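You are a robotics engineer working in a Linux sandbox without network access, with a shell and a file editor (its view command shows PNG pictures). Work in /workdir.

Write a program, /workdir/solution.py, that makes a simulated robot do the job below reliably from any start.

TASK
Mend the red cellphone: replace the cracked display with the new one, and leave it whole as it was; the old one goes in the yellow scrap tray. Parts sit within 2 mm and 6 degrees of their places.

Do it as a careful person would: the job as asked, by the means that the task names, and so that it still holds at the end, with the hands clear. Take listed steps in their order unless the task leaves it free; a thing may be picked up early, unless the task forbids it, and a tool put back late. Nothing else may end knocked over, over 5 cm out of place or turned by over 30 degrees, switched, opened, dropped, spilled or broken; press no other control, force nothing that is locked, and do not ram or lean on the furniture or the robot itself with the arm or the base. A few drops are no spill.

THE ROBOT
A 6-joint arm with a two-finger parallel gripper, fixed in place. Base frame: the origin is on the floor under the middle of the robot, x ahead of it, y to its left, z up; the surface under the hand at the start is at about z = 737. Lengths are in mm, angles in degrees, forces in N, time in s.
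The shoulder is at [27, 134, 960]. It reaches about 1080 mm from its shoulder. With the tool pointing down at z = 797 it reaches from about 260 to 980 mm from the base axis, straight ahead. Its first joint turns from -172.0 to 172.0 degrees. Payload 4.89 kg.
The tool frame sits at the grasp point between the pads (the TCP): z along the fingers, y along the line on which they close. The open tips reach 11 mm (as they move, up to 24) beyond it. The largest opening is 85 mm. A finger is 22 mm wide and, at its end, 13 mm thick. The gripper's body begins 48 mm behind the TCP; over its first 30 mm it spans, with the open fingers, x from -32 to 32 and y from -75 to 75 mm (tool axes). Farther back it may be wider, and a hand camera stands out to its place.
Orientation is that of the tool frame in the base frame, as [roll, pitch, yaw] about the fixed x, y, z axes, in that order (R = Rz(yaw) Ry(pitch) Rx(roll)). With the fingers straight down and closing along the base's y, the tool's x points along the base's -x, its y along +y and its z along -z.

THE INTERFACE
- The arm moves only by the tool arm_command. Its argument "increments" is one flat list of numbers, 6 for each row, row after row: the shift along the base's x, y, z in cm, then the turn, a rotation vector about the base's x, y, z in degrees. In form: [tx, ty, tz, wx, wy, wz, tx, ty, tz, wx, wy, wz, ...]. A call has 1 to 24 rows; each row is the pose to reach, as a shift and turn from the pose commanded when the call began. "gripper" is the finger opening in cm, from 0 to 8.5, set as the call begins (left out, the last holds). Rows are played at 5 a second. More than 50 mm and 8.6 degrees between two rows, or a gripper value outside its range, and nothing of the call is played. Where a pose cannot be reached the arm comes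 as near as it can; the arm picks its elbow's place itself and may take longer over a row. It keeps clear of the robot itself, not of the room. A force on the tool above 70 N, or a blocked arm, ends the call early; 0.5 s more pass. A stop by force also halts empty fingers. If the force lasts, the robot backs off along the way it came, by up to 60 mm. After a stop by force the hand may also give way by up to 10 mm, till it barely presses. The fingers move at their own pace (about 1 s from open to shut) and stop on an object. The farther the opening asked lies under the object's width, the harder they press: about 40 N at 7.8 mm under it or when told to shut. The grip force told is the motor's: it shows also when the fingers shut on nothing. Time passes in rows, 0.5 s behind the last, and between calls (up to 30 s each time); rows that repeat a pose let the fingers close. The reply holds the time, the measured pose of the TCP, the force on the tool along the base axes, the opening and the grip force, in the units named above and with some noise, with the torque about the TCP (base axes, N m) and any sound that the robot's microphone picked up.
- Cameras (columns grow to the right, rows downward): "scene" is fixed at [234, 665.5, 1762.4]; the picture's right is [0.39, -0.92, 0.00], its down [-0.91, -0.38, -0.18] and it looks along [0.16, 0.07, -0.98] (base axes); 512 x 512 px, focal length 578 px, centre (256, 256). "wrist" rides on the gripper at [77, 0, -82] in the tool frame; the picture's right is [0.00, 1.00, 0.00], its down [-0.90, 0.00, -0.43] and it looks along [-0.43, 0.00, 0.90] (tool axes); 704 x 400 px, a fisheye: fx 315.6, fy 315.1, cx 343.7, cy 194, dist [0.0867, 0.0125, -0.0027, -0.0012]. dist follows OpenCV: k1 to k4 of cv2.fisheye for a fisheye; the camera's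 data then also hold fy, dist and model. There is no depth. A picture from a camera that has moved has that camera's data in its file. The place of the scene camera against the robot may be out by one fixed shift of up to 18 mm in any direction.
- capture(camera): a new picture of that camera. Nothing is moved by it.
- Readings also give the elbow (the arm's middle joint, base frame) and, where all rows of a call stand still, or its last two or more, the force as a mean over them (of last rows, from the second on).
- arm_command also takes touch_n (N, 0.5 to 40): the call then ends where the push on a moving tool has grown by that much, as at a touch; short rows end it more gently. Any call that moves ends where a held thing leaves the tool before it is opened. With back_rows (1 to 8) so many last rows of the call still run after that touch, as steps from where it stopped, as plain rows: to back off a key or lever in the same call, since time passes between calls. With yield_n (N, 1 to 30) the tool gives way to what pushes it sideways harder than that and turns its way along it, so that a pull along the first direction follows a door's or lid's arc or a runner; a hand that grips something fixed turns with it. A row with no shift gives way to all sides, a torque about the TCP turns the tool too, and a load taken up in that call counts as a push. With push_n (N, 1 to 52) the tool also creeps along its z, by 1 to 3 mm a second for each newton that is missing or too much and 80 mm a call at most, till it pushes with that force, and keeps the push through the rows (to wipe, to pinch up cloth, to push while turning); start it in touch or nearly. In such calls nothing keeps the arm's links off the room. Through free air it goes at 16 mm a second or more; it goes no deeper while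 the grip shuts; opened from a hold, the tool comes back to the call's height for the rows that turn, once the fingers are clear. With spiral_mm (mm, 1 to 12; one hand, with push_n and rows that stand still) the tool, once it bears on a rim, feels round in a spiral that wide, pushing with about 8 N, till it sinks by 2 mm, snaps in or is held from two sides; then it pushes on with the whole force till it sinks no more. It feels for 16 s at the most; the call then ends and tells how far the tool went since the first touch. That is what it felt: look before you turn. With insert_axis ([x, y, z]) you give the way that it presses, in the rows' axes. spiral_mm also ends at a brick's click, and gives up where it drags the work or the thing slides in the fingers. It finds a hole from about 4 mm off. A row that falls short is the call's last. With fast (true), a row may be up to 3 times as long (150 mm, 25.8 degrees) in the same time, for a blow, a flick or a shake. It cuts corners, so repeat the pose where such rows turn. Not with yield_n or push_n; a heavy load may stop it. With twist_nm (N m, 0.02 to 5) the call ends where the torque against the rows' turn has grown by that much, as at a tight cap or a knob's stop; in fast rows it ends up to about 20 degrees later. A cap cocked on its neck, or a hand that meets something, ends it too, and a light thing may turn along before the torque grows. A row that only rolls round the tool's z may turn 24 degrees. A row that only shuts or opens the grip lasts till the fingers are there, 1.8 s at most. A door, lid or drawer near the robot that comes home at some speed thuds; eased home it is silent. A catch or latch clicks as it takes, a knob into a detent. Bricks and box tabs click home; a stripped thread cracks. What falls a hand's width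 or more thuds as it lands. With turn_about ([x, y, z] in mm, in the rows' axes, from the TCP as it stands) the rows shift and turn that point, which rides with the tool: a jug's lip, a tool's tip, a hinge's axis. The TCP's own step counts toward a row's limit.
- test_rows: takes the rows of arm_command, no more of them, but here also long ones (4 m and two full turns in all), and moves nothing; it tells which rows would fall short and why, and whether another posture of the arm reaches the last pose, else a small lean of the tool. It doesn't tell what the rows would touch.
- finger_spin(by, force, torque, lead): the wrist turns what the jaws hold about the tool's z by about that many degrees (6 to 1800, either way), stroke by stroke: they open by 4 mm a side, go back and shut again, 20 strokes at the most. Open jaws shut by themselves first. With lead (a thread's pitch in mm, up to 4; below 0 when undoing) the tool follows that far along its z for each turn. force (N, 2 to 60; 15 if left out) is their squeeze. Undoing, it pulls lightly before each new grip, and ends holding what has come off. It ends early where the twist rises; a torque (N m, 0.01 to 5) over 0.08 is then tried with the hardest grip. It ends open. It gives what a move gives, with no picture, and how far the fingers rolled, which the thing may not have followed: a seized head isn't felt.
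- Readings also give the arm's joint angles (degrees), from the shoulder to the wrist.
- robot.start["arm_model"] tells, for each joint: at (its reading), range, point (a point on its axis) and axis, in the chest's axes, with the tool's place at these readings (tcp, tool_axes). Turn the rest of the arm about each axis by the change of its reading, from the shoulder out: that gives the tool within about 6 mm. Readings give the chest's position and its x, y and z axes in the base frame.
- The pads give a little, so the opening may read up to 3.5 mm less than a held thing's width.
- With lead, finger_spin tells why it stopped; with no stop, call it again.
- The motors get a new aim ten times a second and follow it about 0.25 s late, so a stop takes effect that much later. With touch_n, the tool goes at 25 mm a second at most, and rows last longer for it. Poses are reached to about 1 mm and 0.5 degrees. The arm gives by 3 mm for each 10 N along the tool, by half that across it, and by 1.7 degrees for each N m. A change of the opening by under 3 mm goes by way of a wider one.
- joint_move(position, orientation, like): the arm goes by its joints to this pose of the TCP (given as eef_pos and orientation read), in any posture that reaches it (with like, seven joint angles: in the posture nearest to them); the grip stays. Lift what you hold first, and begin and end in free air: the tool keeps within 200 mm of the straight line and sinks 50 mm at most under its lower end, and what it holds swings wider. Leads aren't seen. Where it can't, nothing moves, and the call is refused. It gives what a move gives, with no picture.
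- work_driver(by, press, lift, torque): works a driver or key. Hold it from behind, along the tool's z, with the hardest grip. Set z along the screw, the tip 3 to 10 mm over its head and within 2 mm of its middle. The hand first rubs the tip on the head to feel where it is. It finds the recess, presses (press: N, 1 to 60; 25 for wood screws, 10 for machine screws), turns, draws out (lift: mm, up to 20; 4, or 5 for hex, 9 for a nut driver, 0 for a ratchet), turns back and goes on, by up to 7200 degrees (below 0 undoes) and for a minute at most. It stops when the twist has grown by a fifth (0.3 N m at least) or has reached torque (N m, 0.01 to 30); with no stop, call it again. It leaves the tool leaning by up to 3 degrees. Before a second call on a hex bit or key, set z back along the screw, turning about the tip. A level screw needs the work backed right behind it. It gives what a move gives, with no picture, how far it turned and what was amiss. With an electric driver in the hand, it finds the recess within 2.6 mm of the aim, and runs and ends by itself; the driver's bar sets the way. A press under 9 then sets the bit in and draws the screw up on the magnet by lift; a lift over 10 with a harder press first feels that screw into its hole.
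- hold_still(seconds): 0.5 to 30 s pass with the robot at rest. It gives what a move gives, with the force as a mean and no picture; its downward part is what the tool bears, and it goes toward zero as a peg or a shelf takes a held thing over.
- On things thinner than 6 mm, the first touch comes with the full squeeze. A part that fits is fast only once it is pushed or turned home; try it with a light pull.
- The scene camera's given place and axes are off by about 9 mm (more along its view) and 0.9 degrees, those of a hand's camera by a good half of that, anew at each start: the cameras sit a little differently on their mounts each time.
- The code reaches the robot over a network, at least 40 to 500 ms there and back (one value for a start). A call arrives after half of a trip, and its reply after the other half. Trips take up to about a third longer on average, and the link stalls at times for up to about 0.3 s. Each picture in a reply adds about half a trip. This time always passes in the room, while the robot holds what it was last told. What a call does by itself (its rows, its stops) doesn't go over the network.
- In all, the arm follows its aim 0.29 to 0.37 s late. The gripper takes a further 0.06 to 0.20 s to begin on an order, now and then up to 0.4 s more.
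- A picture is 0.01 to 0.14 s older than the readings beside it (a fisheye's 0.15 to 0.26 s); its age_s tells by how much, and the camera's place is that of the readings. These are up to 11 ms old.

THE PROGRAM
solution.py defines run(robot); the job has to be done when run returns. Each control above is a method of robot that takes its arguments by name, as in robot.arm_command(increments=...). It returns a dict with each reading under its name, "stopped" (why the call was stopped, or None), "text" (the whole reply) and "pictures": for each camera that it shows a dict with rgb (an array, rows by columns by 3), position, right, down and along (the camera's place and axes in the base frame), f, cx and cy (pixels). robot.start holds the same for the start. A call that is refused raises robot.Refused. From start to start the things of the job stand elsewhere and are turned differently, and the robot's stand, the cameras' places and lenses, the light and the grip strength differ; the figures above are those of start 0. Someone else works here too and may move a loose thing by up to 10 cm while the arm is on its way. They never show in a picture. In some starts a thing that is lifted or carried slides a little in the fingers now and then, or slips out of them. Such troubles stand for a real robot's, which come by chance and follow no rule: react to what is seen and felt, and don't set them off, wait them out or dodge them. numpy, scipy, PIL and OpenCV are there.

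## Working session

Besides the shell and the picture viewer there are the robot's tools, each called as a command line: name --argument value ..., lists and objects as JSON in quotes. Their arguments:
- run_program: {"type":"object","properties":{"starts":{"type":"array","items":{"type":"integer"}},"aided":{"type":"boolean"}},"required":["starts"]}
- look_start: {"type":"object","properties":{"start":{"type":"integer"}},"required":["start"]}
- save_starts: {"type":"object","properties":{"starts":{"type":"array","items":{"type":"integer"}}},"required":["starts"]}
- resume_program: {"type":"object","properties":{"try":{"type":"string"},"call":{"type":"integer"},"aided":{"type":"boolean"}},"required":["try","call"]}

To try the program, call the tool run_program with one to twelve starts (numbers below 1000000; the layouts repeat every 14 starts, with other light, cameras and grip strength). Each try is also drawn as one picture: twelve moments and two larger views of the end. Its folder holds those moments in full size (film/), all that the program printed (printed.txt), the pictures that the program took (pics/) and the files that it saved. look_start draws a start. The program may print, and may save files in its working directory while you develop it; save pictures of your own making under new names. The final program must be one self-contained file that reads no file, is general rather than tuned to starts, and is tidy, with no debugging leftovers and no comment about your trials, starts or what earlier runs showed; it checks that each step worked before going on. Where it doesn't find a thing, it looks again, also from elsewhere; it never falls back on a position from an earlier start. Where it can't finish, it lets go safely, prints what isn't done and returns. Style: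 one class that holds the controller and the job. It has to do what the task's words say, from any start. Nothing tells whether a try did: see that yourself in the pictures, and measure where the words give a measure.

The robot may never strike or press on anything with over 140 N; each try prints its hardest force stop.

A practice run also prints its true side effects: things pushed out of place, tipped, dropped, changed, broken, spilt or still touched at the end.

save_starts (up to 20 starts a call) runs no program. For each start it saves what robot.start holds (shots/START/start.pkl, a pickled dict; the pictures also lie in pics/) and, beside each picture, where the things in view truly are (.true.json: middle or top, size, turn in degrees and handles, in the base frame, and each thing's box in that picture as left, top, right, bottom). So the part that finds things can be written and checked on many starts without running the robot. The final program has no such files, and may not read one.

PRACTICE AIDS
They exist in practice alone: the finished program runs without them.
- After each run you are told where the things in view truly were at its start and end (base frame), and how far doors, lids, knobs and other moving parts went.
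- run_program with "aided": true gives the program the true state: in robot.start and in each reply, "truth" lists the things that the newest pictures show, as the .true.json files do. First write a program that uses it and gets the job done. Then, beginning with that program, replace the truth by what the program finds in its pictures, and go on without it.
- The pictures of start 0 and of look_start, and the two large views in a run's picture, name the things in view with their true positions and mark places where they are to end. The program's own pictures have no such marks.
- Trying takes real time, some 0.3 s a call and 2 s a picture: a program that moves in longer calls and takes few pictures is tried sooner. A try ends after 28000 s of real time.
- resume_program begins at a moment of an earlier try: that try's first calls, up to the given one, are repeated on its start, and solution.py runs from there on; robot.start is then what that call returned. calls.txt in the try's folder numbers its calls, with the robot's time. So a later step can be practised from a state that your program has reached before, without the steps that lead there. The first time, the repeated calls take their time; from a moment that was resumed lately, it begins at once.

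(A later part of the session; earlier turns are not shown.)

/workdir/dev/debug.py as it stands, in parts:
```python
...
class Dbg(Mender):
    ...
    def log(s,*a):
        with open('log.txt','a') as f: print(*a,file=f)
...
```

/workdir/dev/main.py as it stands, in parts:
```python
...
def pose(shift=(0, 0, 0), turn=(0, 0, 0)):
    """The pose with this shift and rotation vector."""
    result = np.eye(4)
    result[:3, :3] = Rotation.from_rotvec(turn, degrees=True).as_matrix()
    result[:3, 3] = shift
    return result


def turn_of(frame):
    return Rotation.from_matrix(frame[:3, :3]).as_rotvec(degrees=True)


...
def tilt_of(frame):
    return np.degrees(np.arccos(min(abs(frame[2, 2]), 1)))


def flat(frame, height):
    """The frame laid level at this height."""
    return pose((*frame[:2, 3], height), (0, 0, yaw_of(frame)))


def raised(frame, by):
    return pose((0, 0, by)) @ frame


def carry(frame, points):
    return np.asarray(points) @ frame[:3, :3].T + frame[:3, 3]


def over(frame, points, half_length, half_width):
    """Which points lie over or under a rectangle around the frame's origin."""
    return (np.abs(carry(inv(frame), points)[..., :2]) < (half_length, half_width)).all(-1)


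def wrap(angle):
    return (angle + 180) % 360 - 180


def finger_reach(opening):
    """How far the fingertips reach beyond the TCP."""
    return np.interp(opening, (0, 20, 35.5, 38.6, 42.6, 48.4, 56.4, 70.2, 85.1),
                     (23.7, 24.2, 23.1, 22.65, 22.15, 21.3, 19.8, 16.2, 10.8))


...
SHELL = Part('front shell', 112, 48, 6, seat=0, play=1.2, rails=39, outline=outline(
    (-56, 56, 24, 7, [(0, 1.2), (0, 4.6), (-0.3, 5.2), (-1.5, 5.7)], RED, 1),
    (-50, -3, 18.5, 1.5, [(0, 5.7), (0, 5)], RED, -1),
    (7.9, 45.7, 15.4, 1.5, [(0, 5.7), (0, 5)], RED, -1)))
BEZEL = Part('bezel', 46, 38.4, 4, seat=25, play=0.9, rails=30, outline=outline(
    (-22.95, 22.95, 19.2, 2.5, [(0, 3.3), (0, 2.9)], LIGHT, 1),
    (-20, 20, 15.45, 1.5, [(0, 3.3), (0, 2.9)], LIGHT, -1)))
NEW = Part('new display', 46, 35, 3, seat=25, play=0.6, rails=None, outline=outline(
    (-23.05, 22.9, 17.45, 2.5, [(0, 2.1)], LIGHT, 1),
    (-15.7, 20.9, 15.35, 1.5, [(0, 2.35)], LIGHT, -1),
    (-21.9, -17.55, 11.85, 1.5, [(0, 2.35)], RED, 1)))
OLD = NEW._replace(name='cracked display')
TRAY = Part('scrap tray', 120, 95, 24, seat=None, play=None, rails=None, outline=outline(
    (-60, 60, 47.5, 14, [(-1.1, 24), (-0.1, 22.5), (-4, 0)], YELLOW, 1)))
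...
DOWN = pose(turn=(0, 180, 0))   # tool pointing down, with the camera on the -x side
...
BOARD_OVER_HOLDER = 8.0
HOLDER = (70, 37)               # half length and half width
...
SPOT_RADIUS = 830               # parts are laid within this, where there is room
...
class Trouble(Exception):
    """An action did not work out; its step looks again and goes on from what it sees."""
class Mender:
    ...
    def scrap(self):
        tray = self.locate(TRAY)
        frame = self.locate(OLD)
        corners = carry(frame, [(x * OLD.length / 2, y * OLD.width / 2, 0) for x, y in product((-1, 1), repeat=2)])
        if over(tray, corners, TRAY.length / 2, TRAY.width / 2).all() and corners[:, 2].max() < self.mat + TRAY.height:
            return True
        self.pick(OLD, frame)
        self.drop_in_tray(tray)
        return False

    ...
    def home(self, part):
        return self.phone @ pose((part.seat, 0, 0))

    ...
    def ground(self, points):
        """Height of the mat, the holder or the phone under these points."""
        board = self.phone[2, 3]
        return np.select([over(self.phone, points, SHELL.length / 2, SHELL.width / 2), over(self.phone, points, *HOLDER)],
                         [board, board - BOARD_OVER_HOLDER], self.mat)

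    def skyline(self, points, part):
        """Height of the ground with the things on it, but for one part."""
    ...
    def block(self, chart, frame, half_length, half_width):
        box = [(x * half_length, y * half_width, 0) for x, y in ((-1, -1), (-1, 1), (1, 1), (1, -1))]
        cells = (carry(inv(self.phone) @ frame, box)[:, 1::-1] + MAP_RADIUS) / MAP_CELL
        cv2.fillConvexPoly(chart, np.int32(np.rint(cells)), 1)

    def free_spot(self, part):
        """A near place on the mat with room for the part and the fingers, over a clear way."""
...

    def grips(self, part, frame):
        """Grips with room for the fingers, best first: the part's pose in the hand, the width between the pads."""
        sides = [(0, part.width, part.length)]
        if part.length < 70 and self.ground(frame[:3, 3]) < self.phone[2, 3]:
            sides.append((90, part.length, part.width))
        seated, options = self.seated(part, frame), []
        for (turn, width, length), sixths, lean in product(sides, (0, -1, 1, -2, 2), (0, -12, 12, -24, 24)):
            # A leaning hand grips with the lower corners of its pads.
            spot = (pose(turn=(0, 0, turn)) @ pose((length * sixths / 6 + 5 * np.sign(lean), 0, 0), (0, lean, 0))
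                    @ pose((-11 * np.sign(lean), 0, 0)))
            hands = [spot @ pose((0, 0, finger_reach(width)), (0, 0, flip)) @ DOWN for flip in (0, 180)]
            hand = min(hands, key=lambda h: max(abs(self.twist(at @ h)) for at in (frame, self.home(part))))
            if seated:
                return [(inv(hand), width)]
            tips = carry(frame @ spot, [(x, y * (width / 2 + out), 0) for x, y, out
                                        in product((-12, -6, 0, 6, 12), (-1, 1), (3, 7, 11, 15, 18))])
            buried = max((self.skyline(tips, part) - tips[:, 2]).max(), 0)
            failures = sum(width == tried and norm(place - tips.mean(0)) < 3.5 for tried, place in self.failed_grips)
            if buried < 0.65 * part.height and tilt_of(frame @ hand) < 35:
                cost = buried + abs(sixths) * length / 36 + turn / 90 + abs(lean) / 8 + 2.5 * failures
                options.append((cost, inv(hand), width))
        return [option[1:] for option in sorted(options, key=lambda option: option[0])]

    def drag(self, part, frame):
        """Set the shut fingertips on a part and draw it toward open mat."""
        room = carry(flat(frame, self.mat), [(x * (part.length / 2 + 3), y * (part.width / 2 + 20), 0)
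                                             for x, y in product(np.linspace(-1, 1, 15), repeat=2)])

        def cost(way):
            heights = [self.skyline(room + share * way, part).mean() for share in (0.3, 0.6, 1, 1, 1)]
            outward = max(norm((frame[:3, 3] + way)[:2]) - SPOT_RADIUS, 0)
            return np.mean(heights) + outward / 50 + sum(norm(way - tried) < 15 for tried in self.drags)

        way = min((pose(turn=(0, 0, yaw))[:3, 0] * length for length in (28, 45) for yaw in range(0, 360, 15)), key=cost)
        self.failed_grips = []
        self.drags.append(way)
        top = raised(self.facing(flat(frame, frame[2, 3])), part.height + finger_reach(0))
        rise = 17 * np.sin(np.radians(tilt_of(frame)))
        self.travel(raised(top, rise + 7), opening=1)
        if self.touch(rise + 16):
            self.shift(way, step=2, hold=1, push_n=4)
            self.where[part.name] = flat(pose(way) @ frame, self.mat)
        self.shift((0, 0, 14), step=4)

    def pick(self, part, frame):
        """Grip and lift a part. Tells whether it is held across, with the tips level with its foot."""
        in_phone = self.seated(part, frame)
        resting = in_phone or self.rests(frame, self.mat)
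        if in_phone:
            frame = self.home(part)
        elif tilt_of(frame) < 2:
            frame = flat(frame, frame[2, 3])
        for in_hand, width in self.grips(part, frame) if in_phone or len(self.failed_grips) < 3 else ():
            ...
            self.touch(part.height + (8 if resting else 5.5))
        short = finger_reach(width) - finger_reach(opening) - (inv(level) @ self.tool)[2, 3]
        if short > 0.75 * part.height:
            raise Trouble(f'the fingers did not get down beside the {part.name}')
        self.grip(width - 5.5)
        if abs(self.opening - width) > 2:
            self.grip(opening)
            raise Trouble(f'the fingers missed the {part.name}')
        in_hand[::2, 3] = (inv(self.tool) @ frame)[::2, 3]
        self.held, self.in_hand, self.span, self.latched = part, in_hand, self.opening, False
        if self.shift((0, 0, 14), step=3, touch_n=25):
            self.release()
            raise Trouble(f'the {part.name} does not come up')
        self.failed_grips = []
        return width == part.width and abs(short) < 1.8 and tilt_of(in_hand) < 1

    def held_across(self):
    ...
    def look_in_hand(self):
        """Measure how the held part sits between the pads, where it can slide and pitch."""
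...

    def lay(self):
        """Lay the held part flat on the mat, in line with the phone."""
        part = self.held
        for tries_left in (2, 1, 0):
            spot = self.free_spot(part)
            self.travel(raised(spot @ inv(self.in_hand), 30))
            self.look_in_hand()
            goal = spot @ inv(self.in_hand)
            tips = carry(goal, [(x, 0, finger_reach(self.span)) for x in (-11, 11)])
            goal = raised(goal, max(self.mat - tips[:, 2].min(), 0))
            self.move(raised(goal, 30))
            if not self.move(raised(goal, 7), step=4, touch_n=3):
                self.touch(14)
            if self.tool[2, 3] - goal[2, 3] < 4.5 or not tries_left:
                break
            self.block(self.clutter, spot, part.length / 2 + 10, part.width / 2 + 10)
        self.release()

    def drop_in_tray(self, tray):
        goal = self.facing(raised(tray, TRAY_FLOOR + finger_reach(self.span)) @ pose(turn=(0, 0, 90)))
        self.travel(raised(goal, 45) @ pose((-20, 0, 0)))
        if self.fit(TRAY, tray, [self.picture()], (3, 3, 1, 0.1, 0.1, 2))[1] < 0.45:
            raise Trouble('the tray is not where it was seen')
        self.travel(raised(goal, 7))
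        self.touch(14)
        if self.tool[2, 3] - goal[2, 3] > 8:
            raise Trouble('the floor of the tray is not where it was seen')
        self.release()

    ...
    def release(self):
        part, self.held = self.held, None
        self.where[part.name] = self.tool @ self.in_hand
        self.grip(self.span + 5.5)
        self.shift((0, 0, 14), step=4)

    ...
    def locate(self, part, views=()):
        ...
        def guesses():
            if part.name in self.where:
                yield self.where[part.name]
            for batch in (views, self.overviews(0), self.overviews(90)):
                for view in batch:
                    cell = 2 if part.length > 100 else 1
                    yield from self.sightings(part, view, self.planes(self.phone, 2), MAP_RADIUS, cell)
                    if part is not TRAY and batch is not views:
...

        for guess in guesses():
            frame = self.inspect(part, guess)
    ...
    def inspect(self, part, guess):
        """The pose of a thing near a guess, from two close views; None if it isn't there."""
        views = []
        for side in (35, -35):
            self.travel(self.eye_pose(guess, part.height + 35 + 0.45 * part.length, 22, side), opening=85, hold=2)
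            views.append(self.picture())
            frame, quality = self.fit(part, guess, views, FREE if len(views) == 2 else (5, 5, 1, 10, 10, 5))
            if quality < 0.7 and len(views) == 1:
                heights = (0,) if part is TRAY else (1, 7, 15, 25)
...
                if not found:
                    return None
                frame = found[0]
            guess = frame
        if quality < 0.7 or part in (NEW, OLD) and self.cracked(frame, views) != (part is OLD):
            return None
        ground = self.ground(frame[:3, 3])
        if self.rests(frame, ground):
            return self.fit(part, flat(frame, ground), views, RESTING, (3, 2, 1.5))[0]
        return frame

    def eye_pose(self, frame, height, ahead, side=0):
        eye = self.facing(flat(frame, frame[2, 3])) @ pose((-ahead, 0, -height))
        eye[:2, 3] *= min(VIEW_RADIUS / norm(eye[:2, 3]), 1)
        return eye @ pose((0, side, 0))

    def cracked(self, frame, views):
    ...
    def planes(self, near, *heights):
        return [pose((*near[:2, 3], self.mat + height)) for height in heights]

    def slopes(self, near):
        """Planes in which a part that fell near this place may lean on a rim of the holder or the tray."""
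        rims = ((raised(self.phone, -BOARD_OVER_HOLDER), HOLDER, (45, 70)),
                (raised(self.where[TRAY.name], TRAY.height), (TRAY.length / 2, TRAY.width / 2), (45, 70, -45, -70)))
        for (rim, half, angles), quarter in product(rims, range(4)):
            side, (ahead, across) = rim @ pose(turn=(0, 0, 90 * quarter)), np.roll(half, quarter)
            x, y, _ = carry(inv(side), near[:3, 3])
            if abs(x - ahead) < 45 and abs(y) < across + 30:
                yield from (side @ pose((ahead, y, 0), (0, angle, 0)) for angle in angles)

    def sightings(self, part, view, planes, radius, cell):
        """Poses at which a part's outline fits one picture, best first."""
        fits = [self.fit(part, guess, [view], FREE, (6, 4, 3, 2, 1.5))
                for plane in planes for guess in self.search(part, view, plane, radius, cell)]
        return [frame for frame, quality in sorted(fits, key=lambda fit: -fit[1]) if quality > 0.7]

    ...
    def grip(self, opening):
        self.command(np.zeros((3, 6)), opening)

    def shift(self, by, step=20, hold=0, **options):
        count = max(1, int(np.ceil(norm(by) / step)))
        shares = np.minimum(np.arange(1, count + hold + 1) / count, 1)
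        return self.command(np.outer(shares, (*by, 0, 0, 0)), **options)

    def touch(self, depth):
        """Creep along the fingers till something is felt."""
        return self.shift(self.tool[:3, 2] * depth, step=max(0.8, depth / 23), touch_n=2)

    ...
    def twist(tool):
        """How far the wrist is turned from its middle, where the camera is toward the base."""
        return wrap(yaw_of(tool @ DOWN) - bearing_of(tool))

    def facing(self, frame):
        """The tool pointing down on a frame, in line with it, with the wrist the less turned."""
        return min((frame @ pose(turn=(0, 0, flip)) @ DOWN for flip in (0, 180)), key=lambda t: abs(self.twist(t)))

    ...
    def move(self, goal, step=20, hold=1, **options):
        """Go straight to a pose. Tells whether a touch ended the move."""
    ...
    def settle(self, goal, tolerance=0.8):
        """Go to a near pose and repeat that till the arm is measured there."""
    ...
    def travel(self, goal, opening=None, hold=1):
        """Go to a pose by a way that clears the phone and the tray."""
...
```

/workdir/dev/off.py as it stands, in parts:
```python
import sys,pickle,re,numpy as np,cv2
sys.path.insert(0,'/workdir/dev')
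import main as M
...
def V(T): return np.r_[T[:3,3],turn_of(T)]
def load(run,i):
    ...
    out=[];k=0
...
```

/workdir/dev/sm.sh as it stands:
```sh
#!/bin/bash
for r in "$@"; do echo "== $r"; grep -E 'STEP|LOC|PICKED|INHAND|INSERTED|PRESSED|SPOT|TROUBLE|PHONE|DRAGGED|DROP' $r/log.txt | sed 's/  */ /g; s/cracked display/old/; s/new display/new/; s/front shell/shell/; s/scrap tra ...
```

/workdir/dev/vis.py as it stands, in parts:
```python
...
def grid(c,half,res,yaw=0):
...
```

View /tmp/show.png

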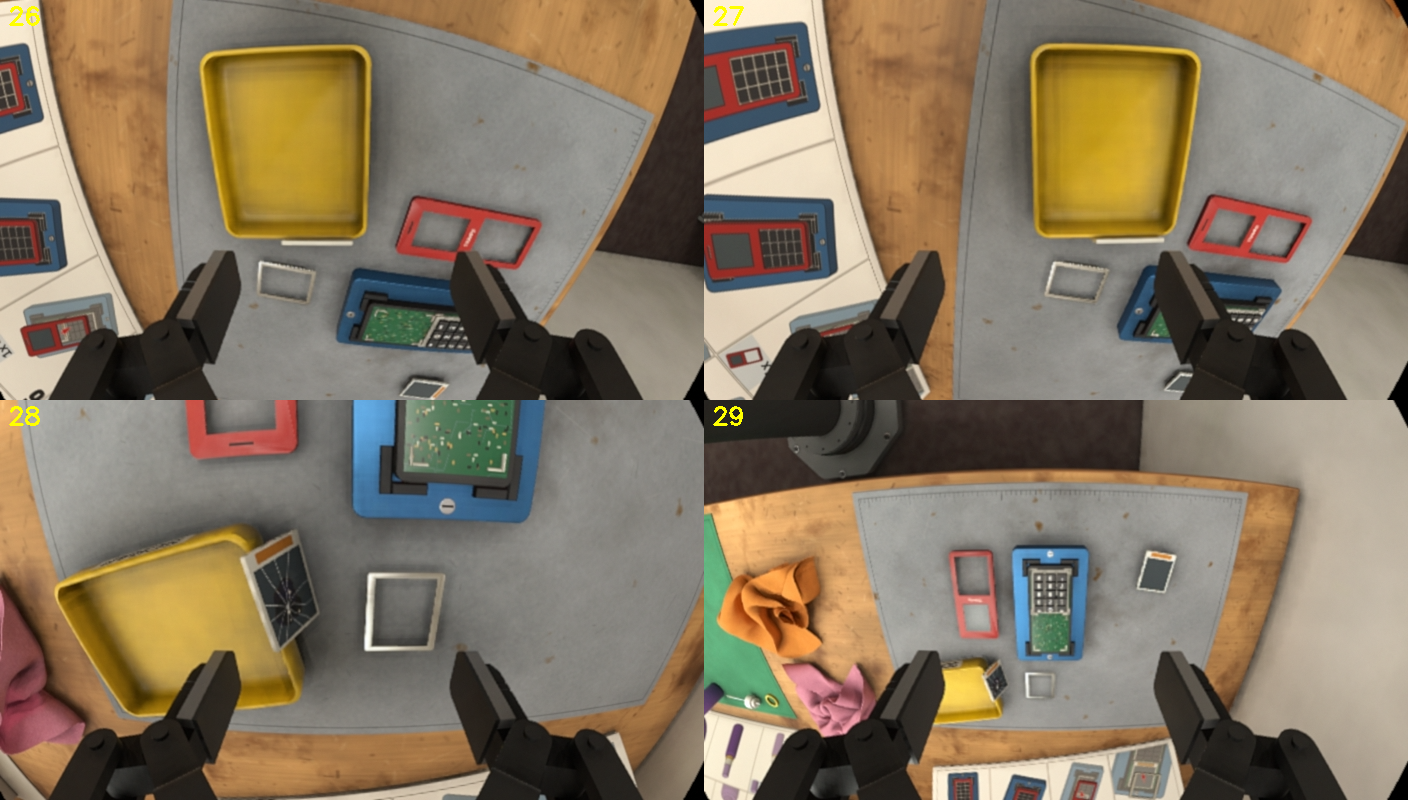

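```bash
cd /workdir && python - <<'EOF'
s=open('dev/main.py').read()

# ---- grips
old=s[s.index("    def grips(self"):s.index("    def drag(self")]
new='''    def grips(self, part, frame):
        """Grips with room for the fingers, best first: the part's pose in the hand, the width between the pads."""
        sides = [(pose(), part.width, part.length)]
        if part.length < 70 and self.ground(frame[:3, 3]) < self.phone[2, 3]:
            sides.append((pose(turn=(0, 0, 90)), part.length, part.width))
        leans = [lean for lean in sorted(range(-72, 73, 12), key=abs) if abs(lean) < tilt_of(frame) + 5]
        rolls = [roll for roll in (0, -7, 7, -14, 14) if abs(roll) < tilt_of(frame) + 1]
        seated, options = self.seated(part, frame), []
        for (side, width, length), sixths, lean, roll in product(sides, (0, -1, 1, -2, 2), leans, rolls):
            spot = side @ pose((length * sixths / 6, 0, 0), (0, lean, 0)) @ pose(turn=(roll, 0, 0))
            if not seated:
                tips = carry(frame @ spot, grid((-12, -6, 0, 6, 12), np.outer((-1, 1), width / 2 + np.arange(3, 19, 3))))
                full_depth = 11 * np.sin(np.radians(abs(lean))) + width / 2 * np.sin(np.radians(abs(roll)))
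                spot = spot @ pose((0, 0, max((self.skyline(tips, part) - tips[:, 2]).max(), -full_depth)))
            hands = [spot @ pose((0, 0, finger_reach(width)), (0, 0, flip)) @ DOWN for flip in (0, 180)]
            hand = min(hands, key=lambda h: max(abs(self.twist(at @ h)) for at in (frame, self.home(part))))
            if seated:
                return [(inv(hand), width)]
            faces = np.array([carry(inv(spot) @ side, grid(np.arange(0.5, length) - length / 2, y * width / 2,
                                                           np.linspace(0.05, 0.95, 10) * part.height)) for y in (-1, 1)])
            cover = ((np.abs(faces[..., 0]) < 11) & (faces[..., 2] > 0)).sum(1).min() / 220
            failures = sum(width == tried and norm(place - (frame @ spot)[:3, 3]) < 3.5
                           for tried, place in self.failed_grips)
            if cover > 0.35 and tilt_of(frame @ hand) < 32:
                cost = (abs(sixths) * length / 36 + (width > length) + abs(lean) / 24 + abs(roll) / 10
                        + 2.5 * failures - 3 * min(cover, 1))
                options.append((cost, inv(hand), width))
        return [option[1:] for option in sorted(options, key=lambda option: option[0])]

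'''
s=s.replace(old,new)
s=s.replace('''def wrap(angle):''','''def grid(xs, ys, zs=0):
    """All points with these coordinates."""
    return np.stack(np.meshgrid(xs, ys, zs, indexing='ij'), -1).reshape(-1, 3)


def corners_of(part):
    return grid((-part.length / 2, part.length / 2), (-part.width / 2, part.width / 2))


def wrap(angle):''')
s=s.replace("corners = carry(frame, [(x * OLD.length / 2, y * OLD.width / 2, 0) for x, y in product((-1, 1), repeat=2)])","corners = carry(frame, corners_of(OLD))")

# ---- drag
old=s[s.index("    def drag(self"):s.index("    def pick(self")]
new='''    def drag(self, part, frame):
        """Set the shut fingertips in a part's window, or else on it, and draw it toward open mat."""
        span = np.linspace(-1, 1, 15)
        room = carry(flat(frame, self.mat), grid(span * (part.length / 2 + 3), span * (part.width / 2 + 20)))

        def cost(way):
            heights = [self.skyline(room + share * way, part).mean() for share in (0.3, 0.6, 1, 1, 1)]
            outward = max(norm((frame[:3, 3] + way)[:2]) - SPOT_RADIUS, 0)
            return np.mean(heights) + outward / 50 + sum(norm(way - tried) < 15 for tried in self.drags)

        way = min((pose(turn=(0, 0, yaw))[:3, 0] * length for length in (28, 45) for yaw in range(0, 360, 15)), key=cost)
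        self.failed_grips = []
        self.drags.append(way)
        spot = frame @ pose((-17 if part is SHELL else 0, 0, part.height))
        top = raised(self.facing(flat(spot, spot[2, 3])), finger_reach(0))
        rise = 24 * np.sin(np.radians(tilt_of(frame)))
        self.travel(raised(top, rise + 7), opening=1)
        self.grip(1)
        self.settle(raised(top, rise + 7))
        if self.touch(2 * rise + part.height + 10):
            self.shift(way, step=2, hold=1, push_n=4)
            self.where[part.name] = flat(pose(way) @ frame, self.mat)
        self.shift((0, 0, 14), step=4)

'''
s=s.replace(old,new)

# ---- pick: true grip
s=s.replace("""        in_hand[::2, 3] = (inv(self.tool) @ frame)[::2, 3]
        self.held,""","""        true_grip = width == part.width and tilt_of(in_hand) < 1 and abs(short + in_hand[2, 3] - finger_reach(width)) < 1.8
        in_hand[::2, 3] = (inv(self.tool) @ frame)[::2, 3]
        self.held,""")
s=s.replace("        return width == part.width and abs(short) < 1.8 and tilt_of(in_hand) < 1\n","        return true_grip\n")

# ---- lay
old=s[s.index("    def lay(self"):s.index("    def drop_in_tray(self")]
new='''    def lay(self):
        """Lay the held part on the mat, in line with the phone."""
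        part = self.held
        for tries_left in (2, 1, 0):
            spot = self.free_spot(part)
            self.travel(raised(self.laying_pose(spot), 30))
            self.look_in_hand()
            goal = self.laying_pose(spot)
            self.move(raised(goal, 30))
            if not self.move(raised(goal, 7), step=4, touch_n=3):
                self.touch(14)
            if self.tool[2, 3] - goal[2, 3] < 4.5 or not tries_left:
                break
            self.block(self.clutter, spot, part.length / 2 + 10, part.width / 2 + 10)
        self.release()

    def laying_pose(self, spot):
        """The tool's pose that sets the held part on a spot, as flat as a moderate lean allows."""
        goal = spot @ inv(self.in_hand)
        if tilt_of(goal) > 25:
            axis = np.cross(goal[:3, 2], (0, 0, -1))
            goal = pose(spot[:3, 3], axis / norm(axis) * (tilt_of(goal) - 25)) @ pose(-spot[:3, 3]) @ goal
        tips = grid((-11, 11), (-self.span / 2 - 13, self.span / 2 + 13), finger_reach(self.span))
        lowest = carry(goal, np.vstack([tips, carry(self.in_hand, corners_of(self.held))]))[:, 2].min()
        return raised(goal, self.mat - lowest)

'''
s=s.replace(old,new)

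# ---- locate / inspect / eye
s=s.replace("""                        yield from self.sightings(part, view, self.planes(self.phone, 13, 25), 100, cell)
""","""                        yield from self.sightings(part, view, self.planes(self.phone, 13, 25), 100, cell)
                        yield from self.sightings(part, view, self.slopes(part), 50, cell)
""")
s=s.replace("""                found = self.sightings(part, views[0], self.planes(guess, *heights), 60, 1)
""","""                found = (self.sightings(part, views[0], self.planes(guess, *heights), 60, 1)
                         or self.sightings(part, views[0], self.slopes(part), 50, 1))
""")
old=s[s.index("    def slopes(self"):s.index("    def sightings(self")]
new='''    def slopes(self, part):
        """Planes in which a fallen part may lean on a rim of the holder or the tray."""
        if part is TRAY or part.name not in self.where:
            return
        rims = ((raised(self.phone, -BOARD_OVER_HOLDER), HOLDER, (45, 70)),
                (raised(self.where[TRAY.name], TRAY.height), (TRAY.length / 2, TRAY.width / 2), (45, 70, -45, -70)))
        for (rim, half, angles), quarter in product(rims, range(4)):
            side, (ahead, across) = rim @ pose(turn=(0, 0, 90 * quarter)), np.roll(half, quarter)
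            x, y, _ = carry(inv(side), self.where[part.name][:3, 3])
            if abs(x - ahead) < 45 and abs(y) < across + 30:
                yield from (side @ pose((ahead, y, 0), (0, angle, 0)) for angle in angles)

'''
s=s.replace(old,new)
s=s.replace("""    def eye_pose(self, frame, height, ahead, side=0):
""","""    def eye_pose(self, frame, height, ahead, side=0):
        if tilt_of(frame) > 35:   # what stands steeply is seen from the side that it faces
            x, y, _ = frame[:3, 2]
            frame = pose(frame[:3, 3] + (70 * x, 70 * y, 0), (0, 0, np.degrees(np.arctan2(x, -y))))
""")
open('dev/main.py','w').write(s)
EOF
awk 'length>120{print FILENAME": "FNR": "length}' dev/main.py
grep -E 'LOC|PHONE' runs/021_start28/log.txt runs/021_start35/log.txt | grep -E 'shell|PHONE|tray' | awk '!s[$0]++' | cut -c1-150 | head -24; grep -E 'LOC' runs/019_start18/log.txt | cut -c1-120 | head -12
```

```text
dev/main.py: 266: 122
dev/main.py: 353: 121
dev/main.py: 361: 121
dev/main.py: 381: 121
dev/main.py: 429: 123
runs/021_start28/log.txt: PHONE [350.02 699.93 758.98   0.     0.    -0.09] vision z 753.31
runs/021_start28/log.txt: LOC scrap tray [452.19 571.38 736.98  -0.    -0.    95.27] q1.00 44.3
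runs/021_start28/log.txt: LOC front shell [350.13 700.   758.98  -0.    -0.    -0.12] q1.00 57.5
runs/021_start28/log.txt: LOC front shell [329.47 641.   744.08  17.75  -0.11   0.77] q1.00 78.3
runs/021_start28/log.txt: LOC front shell [329.64 640.14 743.76  16.79  -0.23  -0.22] q1.00 101.1
runs/021_start28/log.txt: LOC front shell [329.72 639.99 743.65  16.54  -0.49  -0.78] q1.00 123.4
runs/021_start28/log.txt: LOC front shell [329.71 639.89 743.59  16.6   -0.37  -0.95] q1.00 143.5
runs/021_start28/log.txt: LOC front shell [329.07 639.44 743.56  16.77  -0.39  -1.18] q1.00 165.6
runs/021_start28/log.txt: LOC front shell [328.76 639.55 743.74  16.81  -0.43  -1.24] q1.00 185.8
runs/021_start28/log.txt: LOC front shell [329.12 639.52 743.6   16.32  -0.45  -1.5 ] q1.00 209.0
runs/021_start28/log.txt: LOC front shell [329.15 639.36 743.35  16.12  -0.53  -1.76] q1.00 231.1
runs/021_start28/log.txt: LOC front shell [329.05 639.82 743.44  16.26  -0.53  -1.96] q1.00 255.8
runs/021_start28/log.txt: LOC front shell [329.06 639.81 743.78  16.4   -0.36  -2.05] q1.00 276.9
runs/021_start28/log.txt: LOC front shell [328.28 639.44 743.44  16.18  -0.58  -1.89] q0.99 300.2
runs/021_start28/log.txt: LOC front shell [328.66 639.51 743.44  16.92  -0.65  -1.89] q1.00 319.7
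runs/021_start28/log.txt: LOC front shell [330.72 639.52 743.55  17.45  -0.62  -1.95] q1.00 342.8
runs/021_start28/log.txt: LOC front shell [330.55 639.45 743.49  16.35  -0.55  -1.85] q1.00 362.3
runs/021_start28/log.txt: LOC front shell [330.93 641.7  744.02  16.78  -0.54  -3.21] q1.00 385.2
runs/021_start35/log.txt: PHONE [349.98 699.98 758.71   0.     0.     0.02] vision z 766.22
runs/021_start35/log.txt: LOC scrap tray [480.3  598.27 736.71   0.     0.    97.24] q1.00 44.1
runs/021_start35/log.txt: LOC front shell [349.74 700.05 758.71   0.     0.     0.05] q1.00 56.1
runs/021_start35/log.txt: LOC front shell [344.99 650.61 745.91  22.9    0.04   0.06] q1.00 74.6
runs/021_start35/log.txt: LOC front shell [344.75 650.53 746.31  23.32   0.02   0.01] q1.00 94.6
runs/021_start35/log.txt: LOC front shell [344.84 649.36 746.06  22.39   0.03   0.16] q1.00 115.0
 LOC scrap tray [491.86 608.44 736.86   0.     0.    92.22] q1.00 41.0
 LOC new display [312.94 843.46 741.52 -14.02  -1.32 -10.23] q0.97 48.8
 LOC front shell [350.05 700.03 758.86   0.     0.    -0.13] q1.00 52.4
 LOC front shell [350.09 590.67 736.86   0.     0.    -0.21] q1.00 80.4
 LOC bezel [375.13 699.82 758.86  -0.     0.    -0.14] q0.96 84.4
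 LOC bezel [254.3  599.69 736.86   0.     0.     0.03] q0.95 115.4
 LOC scrap tray [492.64 608.27 736.86  -0.     0.    92.36] q0.98 120.9
 LOC cracked display [375.16 699.85 758.86  -0.     0.    -0.04] q1.00 126.5
 LOC scrap tray [492.   608.35 736.86   0.     0.    92.1 ] q1.00 144.4
 LOC cracked display [416.56 649.37 744.89  28.93  -0.     0.04] q1.00 151.3
 LOC scrap tray [492.03 608.41 736.86   0.     0.    92.13] q1.00 166.8
 LOC cracked display [416.39 649.26 745.07  29.06   0.08   0.06] q1.00 172.4
```

```bash
cd /workdir && python - <<'EOF'
s=open('dev/main.py').read()
old=s[s.index("    def grips(self"):s.index("    def drag(self")]
new='''    def grips(self, part, frame):
        """Grips with room for the fingers, best first: the part's pose in the hand, the width between the pads."""
        def hand_at(spot, width):
            hands = [spot @ pose((0, 0, finger_reach(width)), (0, 0, flip)) @ DOWN for flip in (0, 180)]
            return min(hands, key=lambda hand: max(abs(self.twist(at @ hand)) for at in (frame, self.home(part))))

        if self.seated(part, frame):
            return [(inv(hand_at(pose(), part.width)), part.width)]
        sides = [(pose(), part.width, part.length)]
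        if part.length < 70 and self.ground(frame[:3, 3]) < self.phone[2, 3]:
            sides.append((pose(turn=(0, 0, 90)), part.length, part.width))
        leans = [lean for lean in range(-72, 73, 12) if abs(lean) < max(tilt_of(frame), 25)]
        rolls = [roll for roll in range(-14, 15, 7) if abs(roll) <= tilt_of(frame)]
        options = []
        for (side, width, length), sixths, lean, roll in product(sides, range(-2, 3), leans, rolls):
            # The fingertips go as deep as the ground lets them, till both pads cover the part's whole height.
            spot = side @ pose((length * sixths / 6, 0, 0), (0, lean, 0)) @ pose(turn=(roll, 0, 0))
            tips = carry(frame @ spot, grid(range(-12, 13, 6), np.outer((-1, 1), width / 2 + np.arange(3, 19, 3))))
            enough = np.sin(np.radians(np.abs([lean, roll]))) @ (11, width / 2)
            spot = spot @ pose((0, 0, max((self.skyline(tips, part) - tips[:, 2]).max(), -enough)))
            faces = grid(np.arange(0.5, length) - length / 2, (-width / 2, width / 2),
                         np.linspace(0.05, 0.95, 10) * part.height)
            x, _, z = carry(inv(spot) @ side, faces).T
            covered = ((np.abs(x) < 11) & (z > 0)).reshape(-1, 2, 10).mean(2)
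            if covered.max(0).min() > 0.35 and tilt_of(frame @ spot) < 32:
                hand = hand_at(spot, width)
                failures = sum(width == tried and norm(place - (frame @ spot)[:3, 3]) < 3.5
                               for tried, place in self.failed_grips)
                cost = (abs(sixths) * length / 36 + (width > length) + abs(lean) / 24 + abs(roll) / 10
                        + 2.5 * failures - min(covered.sum(0).min(), 22) / 7)
                options.append((cost, inv(hand), width))
        return [option[1:] for option in sorted(options, key=lambda option: option[0])]

'''
s=s.replace(old,new)
open('dev/main.py','w').write(s)
EOF
cat > dev/t31.py <<'EOF'
from off import *
import time
def mk(tray):
    m=Mender.__new__(Mender); m.phone=pose((350,700,759)); m.mat=737.; m.failed_grips=[]
    m.where={TRAY.name:tray,SHELL.name:pose((250,580,737)),BEZEL.name:pose((250,800,737)),NEW.name:pose((313,843,741)),OLD.name:pose((375,700,759))}
    return m
def show(m,part,f):
    t=time.time(); g=m.grips(part,f); print(part.name,V(f),len(g),'%.2fs'%(time.time()-t))
    for ih,w in g[:4]:
        tool=f@inv(ih); print('   w',w,'in-hand',V(ih@pose()*1)[:3],'rel',turn_of(inv(ih)@DOWN),'tool tilt %.0f'%tilt_of(tool),'tip',carry(tool,(0,0,finger_reach(w))))
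m=mk(pose((452,571,737),(0,0,95)))
show(m,SHELL,pose((329.47,641,744.08),(17.75,-.11,.77)))
show(m,SHELL,pose((345,650.6,746.2),(22.9,0,0)))
show(m,SHELL,pose((350,630,737)))
show(m,SHELL,pose((250,580,737)))
show(m,BEZEL,pose((250,800,737)))
show(m,NEW,pose((312.94,843.46,741.52),(-14.02,-1.32,-10.23)))
show(m,NEW,pose((312.94,843.46,743.6)))
m=mk(pose((492,608.35,737),(0,0,92.1)))
show(m,OLD,pose((416.56,649.37,745),(28.93,0,0)))
m2,v,d=load('runs/021_start33',28); m=mk(pose((482.2,568.1,737),(0,0,101.6))); m2.where=m.where; m2.where[OLD.name]=pose((451,623,737))
f=m2.sightings(OLD,v,m2.slopes(OLD),50,1)[0]; show(m,OLD,f)
EOF
python dev/t31.py
```

```text
front shell [329.47 641.   744.08  17.75  -0.11   0.77] 0 0.11s
front shell [345.  650.6 746.2  22.9   0.    0. ] 0 0.10s
front shell [350. 630. 737.   0.   0.   0.] 0 0.03s
front shell [250. 580. 737.   0.   0.   0.] 25 0.04s
   w 48 in-hand [ 0.    0.   21.36] rel [ 0. -0.  0.] tool tilt 0 tip [250. 580. 737.]
   w 48 in-hand [ 0.    0.   23.85] rel [ 0. 12.  0.] tool tilt 12 tip [250.52 580.   739.44]
   w 48 in-hand [ 0.    0.   23.85] rel [  0. -12.   0.] tool tilt 12 tip [249.48 580.   739.44]
   w 48 in-hand [ 0.    0.   26.24] rel [  0. -24.   0.] tool tilt 24 tip [248.01 580.   741.46]
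bezel [250. 800. 737.   0.   0.   0.] 46 0.04s
   w 38.4 in-hand [ 0.    0.   22.68] rel [ 0. -0.  0.] tool tilt 0 tip [250. 800. 737.]
   w 46 in-hand [ 0.    0.   21.65] rel [ 0. -0. 90.] tool tilt 0 tip [250. 800. 737.]
   w 38.4 in-hand [-7.67  0.   22.68] rel [ 0. -0.  0.] tool tilt 0 tip [242.33 800.   737.  ]
   w 38.4 in-hand [ 7.67  0.   22.68] rel [ 0. -0.  0.] tool tilt 0 tip [257.67 800.   737.  ]
new display [312.94 843.46 741.52 -14.02  -1.32 -10.23] 63 0.23s
   w 46 in-hand [ 0.    0.   21.82] rel [ 0. -0. 90.] tool tilt 14 tip [312.94 843.5  741.68]
   w 46 in-hand [ 0.   -0.   19.36] rel [ 9.42 -9.42 89.64] tool tilt 3 tip [313.03 843.37 739.24]
   w 35 in-hand [ 0.   -0.   19.25] rel [14. -0. -0.] tool tilt 3 tip [313.11 843.44 737.64]
   w 46 in-hand [-5.83  0.   21.65] rel [ 0. -0. 90.] tool tilt 14 tip [311.9  837.89 742.91]
new display [312.94 843.46 743.6    0.     0.     0.  ] 50 0.05s
   w 35 in-hand [ 0.    0.   23.14] rel [ 0. -0.  0.] tool tilt 0 tip [312.94 843.46 743.6 ]
   w 35 in-hand [ 0.    0.   20.85] rel [  0. -12.   0.] tool tilt 12 tip [313.42 843.46 741.36]
   w 35 in-hand [ 0.    0.   20.85] rel [ 0. 12.  0.] tool tilt 12 tip [312.46 843.46 741.36]
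   w 46 in-hand [ 0.    0.   21.65] rel [ 0. -0. 90.] tool tilt 0 tip [312.94 843.46 743.6 ]
cracked display [416.56 649.37 745.    28.93   0.     0.  ] 0 0.15s
cracked display [453.13 629.52 754.72 -58.23  -3.63  10.79] 15 0.41s
   w 46 in-hand [ 0.    0.   27.09] rel [ 28.19 -28.19  86.76] tool tilt 22 tip [452.91 631.58 759.75]
   w 46 in-hand [ 0.   0.  28.3] rel [ 37.5  -37.5   84.22] tool tilt 10 tip [453.13 630.73 761.25]
   w 46 in-hand [-4.72  0.   25.57] rel [ 28.19 -28.19  86.76] tool tilt 22 tip [453.85 626.72 760.12]
   w 46 in-hand [-3.9   0.   27.68] rel [ 37.5  -37.5   84.22] tool tilt 10 tip [453.87 626.84 761.34]
```

```bash
cd /workdir && python - <<'EOF'
s=open('dev/main.py').read()
old=s[s.index("        leans = [lean for lean"):s.index("    def drag(self")]
new='''        leans = [lean for lean in range(-72, 73, 12) if abs(lean) < max(tilt_of(frame), 25)]
        options = []
        for (side, width, length), sixths, lean in product(sides, range(-2, 3), leans):
            # The fingertips go as deep as the ground lets them, till the pads cover the part's whole height.
            spot = side @ pose((length * sixths / 6, 0, 0), (0, lean, 0))
            tips = carry(frame @ spot, grid(range(-12, 13, 6), np.outer((-1, 1), width / 2 + np.arange(3, 19, 3))))
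            blocked = (self.skyline(tips, part) - tips[:, 2]).max()
            spot = spot @ pose((0, 0, max(blocked, -11 * np.sin(np.radians(abs(lean))))))
            face = grid(np.arange(0.5, length) - length / 2, 0, np.linspace(0.05, 0.95, 10) * part.height)
            x, _, z = carry(inv(spot) @ side, face).T
            covered = ((np.abs(x) < 11) & (z > 0)).reshape(-1, 10).mean(1)
            if covered.max() > 0.35 and tilt_of(frame @ spot) < 32:
                failures = sum(width == tried and norm(place - (frame @ spot)[:3, 3]) < 3.5
                               for tried, place in self.failed_grips)
                cost = abs(sixths) * length / 36 + (width > length) + abs(lean) / 24 + 2.5 * failures
                options.append((cost - min(covered.sum(), 22) / 7, inv(hand_at(spot, width)), width))
        return [option[1:] for option in sorted(options, key=lambda option: option[0])]

'''
s=s.replace(old,new)
open('dev/main.py','w').write(s)
EOF
python dev/t31.py | grep -v '^   ' ; cat > dev/drop2.py <<'EOF'


# ---- aimed drop tests
class Drop(Dbg):
    """Lets the held part fall at awkward places."""
    def __init__(s, robot):
        super().__init__(robot)
        s.rng=np.random.default_rng(int(abs(np.asarray(robot.start['pictures']['wrist']['rgb'],int).sum()))+SALT)
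        s.dropped=set(); s.forced=set()
    def place(s, part):
        u=s.rng.uniform; sg=s.rng.choice((-1,1))
        if part is SHELL:
            side=np.sign((inv(s.phone)@s.free_spot(part))[1,3]) or 1
            return (s.phone@pose((u(-20,20),side*u(42,68),0)))[:2,3]
        if part is OLD:
            tray=s.where[TRAY.name]; a=s.home(part)[:2,3]; b=tray[:2,3]
            for f in np.linspace(0,1,100):
                p=a+f*(b-a)
                if over(tray,np.r_[p,0],60,47.5): break
            return p-(b-a)/norm(b-a)*u(2,22)
        ang=u(-100,100); d=pose(turn=(0,0,ang))[:3,0]
        for r in range(200):
            p=carry(s.home(part),d*r)
            if not over(s.phone,p,*HOLDER): break
        return carry(s.home(part),d*(r+u(-14,14)))[:2]
    def travel(s, goal, opening=None, hold=1):
        key=s.held.name if s.held is not None else None
        if key in WHICH and key not in s.dropped and norm((goal-s.aim)[:2,3])>50 and tilt_of(s.aim)<3:
            s.dropped.add(key)
            g=s.aim.copy(); g[:2,3]=s.place(s.held); g[2,3]=s.mat+58
            super().travel(g)
            part,s.held=s.held,None
            fallen=s.tool@s.in_hand
            s.log(' DROP',part.name,V(fallen))
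            s.grip(s.span+8)
            s.where[part.name]=flat(fallen,s.ground(fallen[:3,3]))
            raise Trouble('test drop of '+part.name)
        return super().travel(goal,opening,hold)
    def grips(s,part,frame):
        if part.name in FORCE and part.name in s.dropped and part.name not in s.forced and not s.seated(part,frame):
            s.forced.add(part.name); return []
        g=super().grips(part,frame)
        if g: s.log(' GRIP',len(g),g[0][1],turn_of(inv(g[0][0])@DOWN),g[0][0][:3,3])
        return g
SALT=0
WHICH=('front shell','cracked display')
FORCE=('cracked display',)
def run(robot):
    Drop(robot).run()
EOF
sed -i 's/DRAGGED|DROP/DRAGGED|DROP|GRIP/' dev/sm.sh
cat dev/main.py dev/debug.py dev/drop2.py > solution.py
```

```text
front shell [329.47 641.   744.08  17.75  -0.11   0.77] 0 0.02s
front shell [345.  650.6 746.2  22.9   0.    0. ] 0 0.02s
front shell [350. 630. 737.   0.   0.   0.] 0 0.02s
front shell [250. 580. 737.   0.   0.   0.] 25 0.02s
bezel [250. 800. 737.   0.   0.   0.] 46 0.03s
new display [312.94 843.46 741.52 -14.02  -1.32 -10.23] 18 0.03s
new display [312.94 843.46 743.6    0.     0.     0.  ] 50 0.03s
cracked display [416.56 649.37 745.    28.93   0.     0.  ] 0 0.03s
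cracked display [453.13 629.52 754.72 -58.23  -3.63  10.79] 8 0.05s
```

run_program --starts '[28,33,18,35]' --aided true

```text
start 28: the program ran to its end; ended at 477 s after 275 calls; force stops 0; side effects: none; picture: runs/023_start28/film.png
truly, at the start (base frame, mm): keypad middle [323.0, 700.0, 762.0], turned -90.0 degrees; new display middle [278.0, 832.0, 743.0], turned -77.0 degrees; cellphone body middle [350.0, 700.0, 756.0], turned -90.0 degrees; red front shell middle [350.0, 700.0, 762.0], turned -90.0 degrees; cracked display middle [375.0, 700.0, 761.0], turned -90.0 degrees; scrap top [452.0, 572.0, 741.0], turned -85.0 degrees; orange cloth middle [349.0, 309.0, 749.0]; yellow scrap tray middle [452.0, 572.0, 749.0], turned -85.0 degrees
truly, at the end (base frame, mm): keypad middle [323.0, 700.0, 762.0], turned -90.0 degrees; new display middle [375.0, 700.0, 761.0], turned -90.0 degrees; cellphone body middle [350.0, 700.0, 756.0], turned -90.0 degrees; display bezel middle [375.0, 700.0, 761.0], turned -90.0 degrees; red front shell middle [350.0, 700.0, 762.0], turned -90.0 degrees; cracked display middle [451.0, 572.0, 742.0], turned -85.0 degrees; scrap top [452.0, 571.0, 741.0], turned -85.0 degrees; yellow scrap tray middle [452.0, 571.0, 749.0], turned -85.0 degrees; pink cloth middle [534.0, 363.0, 752.0]; orange cloth middle [349.0, 309.0, 749.0]; leaflet middle [765.0, 693.0, 868.0], turned -91.0 degrees; yellow neck ring middle [552.0, 193.0, 740.0], turned -90.0 degrees; mist pump middle [555.0, 115.0, 749.0], turned 174.0 degrees
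take the front shell off: test drop of front shell
take the front shell off: the front shell had to be drawn clear
put the cracked display in the scrap tray: the cracked display slipped out of the fingers
put the cracked display in the scrap tray: the cracked display had to be drawn clear
put the cracked display in the scrap tray: the cracked display had to be drawn clear
put the cracked display in the scrap tray: the cracked display had to be drawn clear
fit the new display: the new display slipped out of the fingers
The phone is mended and the cracked display is in the tray.

start 33: the program ran to its end; ended at 1807 s after 717 calls; force stops 0; side effects: none; picture: runs/023_start33/film.png
truly, at the start (base frame, mm): keypad middle [323.0, 700.0, 762.0], turned -90.0 degrees; new display middle [306.0, 818.0, 746.0], turned -99.0 degrees; cellphone body middle [350.0, 700.0, 756.0], turned -90.0 degrees; red front shell middle [350.0, 700.0, 762.0], turned -90.0 degrees; cracked display middle [375.0, 700.0, 761.0], turned -90.0 degrees; scrap top [482.0, 568.0, 741.0], turned -78.0 degrees
truly, at the end (base frame, mm): keypad middle [323.0, 700.0, 762.0], turned -90.0 degrees; new display middle [306.0, 818.0, 746.0], turned -99.0 degrees; cellphone body middle [350.0, 700.0, 756.0], turned -90.0 degrees; display bezel middle [473.0, 690.0, 739.0], turned -90.0 degrees; red front shell middle [340.0, 603.0, 740.0], turned -70.0 degrees; cracked display middle [442.0, 626.0, 754.0], turned -83.0 degrees; yellow scrap tray middle [482.0, 568.0, 749.0], turned -78.0 degrees; leaflet middle [736.0, 715.0, 868.0], turned -78.0 degrees
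take the front shell off: test drop of front shell
take the front shell off: the front shell had to be drawn clear
put the cracked display in the scrap tray: test drop of cracked display
put the cracked display in the scrap tray: the cracked display is not to be seen
put the cracked display in the scrap tray: the cracked display is not to be seen
put the cracked display in the scrap tray: the cracked display is not to be seen
put the cracked display in the scrap tray: the cracked display is not to be seen
put the cracked display in the scrap tray: the cracked display is not to be seen
put the cracked display in the scrap tray: the cracked display is not to be seen
put the cracked display in the scrap tray: the cracked display is not to be seen
put the cracked display in the scrap tray: the cracked display is not to be seen
put the cracked display in the scrap tray: the cracked display is not to be seen
put the cracked display in the scrap tray: the cracked display is not to be seen
put the cracked display in the scrap tray: the cracked display is not to be seen
put the cracked display in the scrap tray: the cracked display is not to be seen
put the cracked display in the scrap tray: the cracked display is not to be seen
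put the cracked display in the scrap tray: the cracked display is not to be seen
put the cracked display in the scrap tray: the cracked display is not to be seen
Not done: put the cracked display in the scrap tray; fit the new display; fit the bezel; fit the front shell; see that the cracked display is still in the tray

start 18: the program ran to its end; ended at 402 s after 268 calls; force stops 0; side effects: none; picture: runs/023_start18/film.png
truly, at the start (base frame, mm): keypad middle [323.0, 700.0, 762.0], turned -90.0 degrees; cellphone body middle [350.0, 700.0, 756.0], turned -90.0 degrees; display bezel middle [375.0, 700.0, 761.0], turned -90.0 degrees; red front shell middle [350.0, 700.0, 762.0], turned -90.0 degrees; cracked display middle [375.0, 700.0, 761.0], turned -90.0 degrees; scrap top [492.0, 608.0, 741.0], turned -88.0 degrees; yellow neck ring middle [552.0, 193.0, 740.0], turned -90.0 degrees; mist pump middle [555.0, 115.0, 749.0], turned 174.0 degrees; pink cloth middle [534.0, 363.0, 752.0]; purple bottle middle [552.0, 25.0, 787.0], turned -90.0 degrees; leaflet middle [724.0, 25.0, 868.0], turned -90.0 degrees; orange cloth middle [349.0, 309.0, 749.0]
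truly, at the end (base frame, mm): keypad middle [324.0, 700.0, 762.0], turned -90.0 degrees; new display middle [375.0, 700.0, 761.0], turned -90.0 degrees; cellphone body middle [350.0, 700.0, 756.0], turned -90.0 degrees; display bezel middle [375.0, 700.0, 761.0], turned -90.0 degrees; red front shell middle [350.0, 700.0, 762.0], turned -90.0 degrees; cracked display middle [487.0, 606.0, 742.0], turned -87.0 degrees; scrap top [494.0, 608.0, 741.0], turned -88.0 degrees; yellow scrap tray middle [494.0, 608.0, 749.0], turned -88.0 degrees; leaflet middle [703.0, 688.0, 868.0], turned -94.0 degrees; pink cloth middle [534.0, 363.0, 752.0]; orange cloth middle [349.0, 309.0, 749.0]; yellow neck ring middle [552.0, 193.0, 740.0], turned -90.0 degrees
take the front shell off: test drop of front shell
take the front shell off: the front shell had to be drawn clear
put the cracked display in the scrap tray: test drop of cracked display
put the cracked display in the scrap tray: the cracked display had to be drawn clear
The phone is mended and the cracked display is in the tray.

start 35: the program ran to its end; ended at 416 s after 260 calls; force stops 0; side effects: none; picture: runs/023_start35/film.png
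truly, at the start (base frame, mm): keypad middle [323.0, 700.0, 762.0], turned -90.0 degrees; new display middle [322.0, 822.0, 746.0], turned -92.0 degrees; cellphone body middle [350.0, 700.0, 756.0], turned -90.0 degrees; red front shell middle [350.0, 700.0, 762.0], turned -90.0 degrees; cracked display middle [375.0, 700.0, 761.0], turned -90.0 degrees; scrap top [480.0, 598.0, 741.0], turned -83.0 degrees; orange cloth middle [349.0, 309.0, 749.0]
truly, at the end (base frame, mm): keypad middle [324.0, 700.0, 762.0], turned -90.0 degrees; new display middle [375.0, 700.0, 761.0], turned -90.0 degrees; cellphone body middle [350.0, 700.0, 756.0], turned -90.0 degrees; display bezel middle [375.0, 700.0, 761.0], turned -90.0 degrees; red front shell middle [350.0, 700.0, 762.0], turned -90.0 degrees; cracked display middle [465.0, 626.0, 742.0], turned -84.0 degrees; scrap top [481.0, 600.0, 741.0], turned -83.0 degrees; yellow scrap tray middle [481.0, 600.0, 749.0], turned -83.0 degrees; pink cloth middle [534.0, 363.0, 752.0]; leaflet middle [779.0, 664.0, 868.0], turned -89.0 degrees; orange cloth middle [349.0, 309.0, 749.0]
take the front shell off: test drop of front shell
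take the front shell off: the front shell had to be drawn clear
put the cracked display in the scrap tray: test drop of cracked display
put the cracked display in the scrap tray: the cracked display had to be drawn clear
The phone is mended and the cracked display is in the tray.
```

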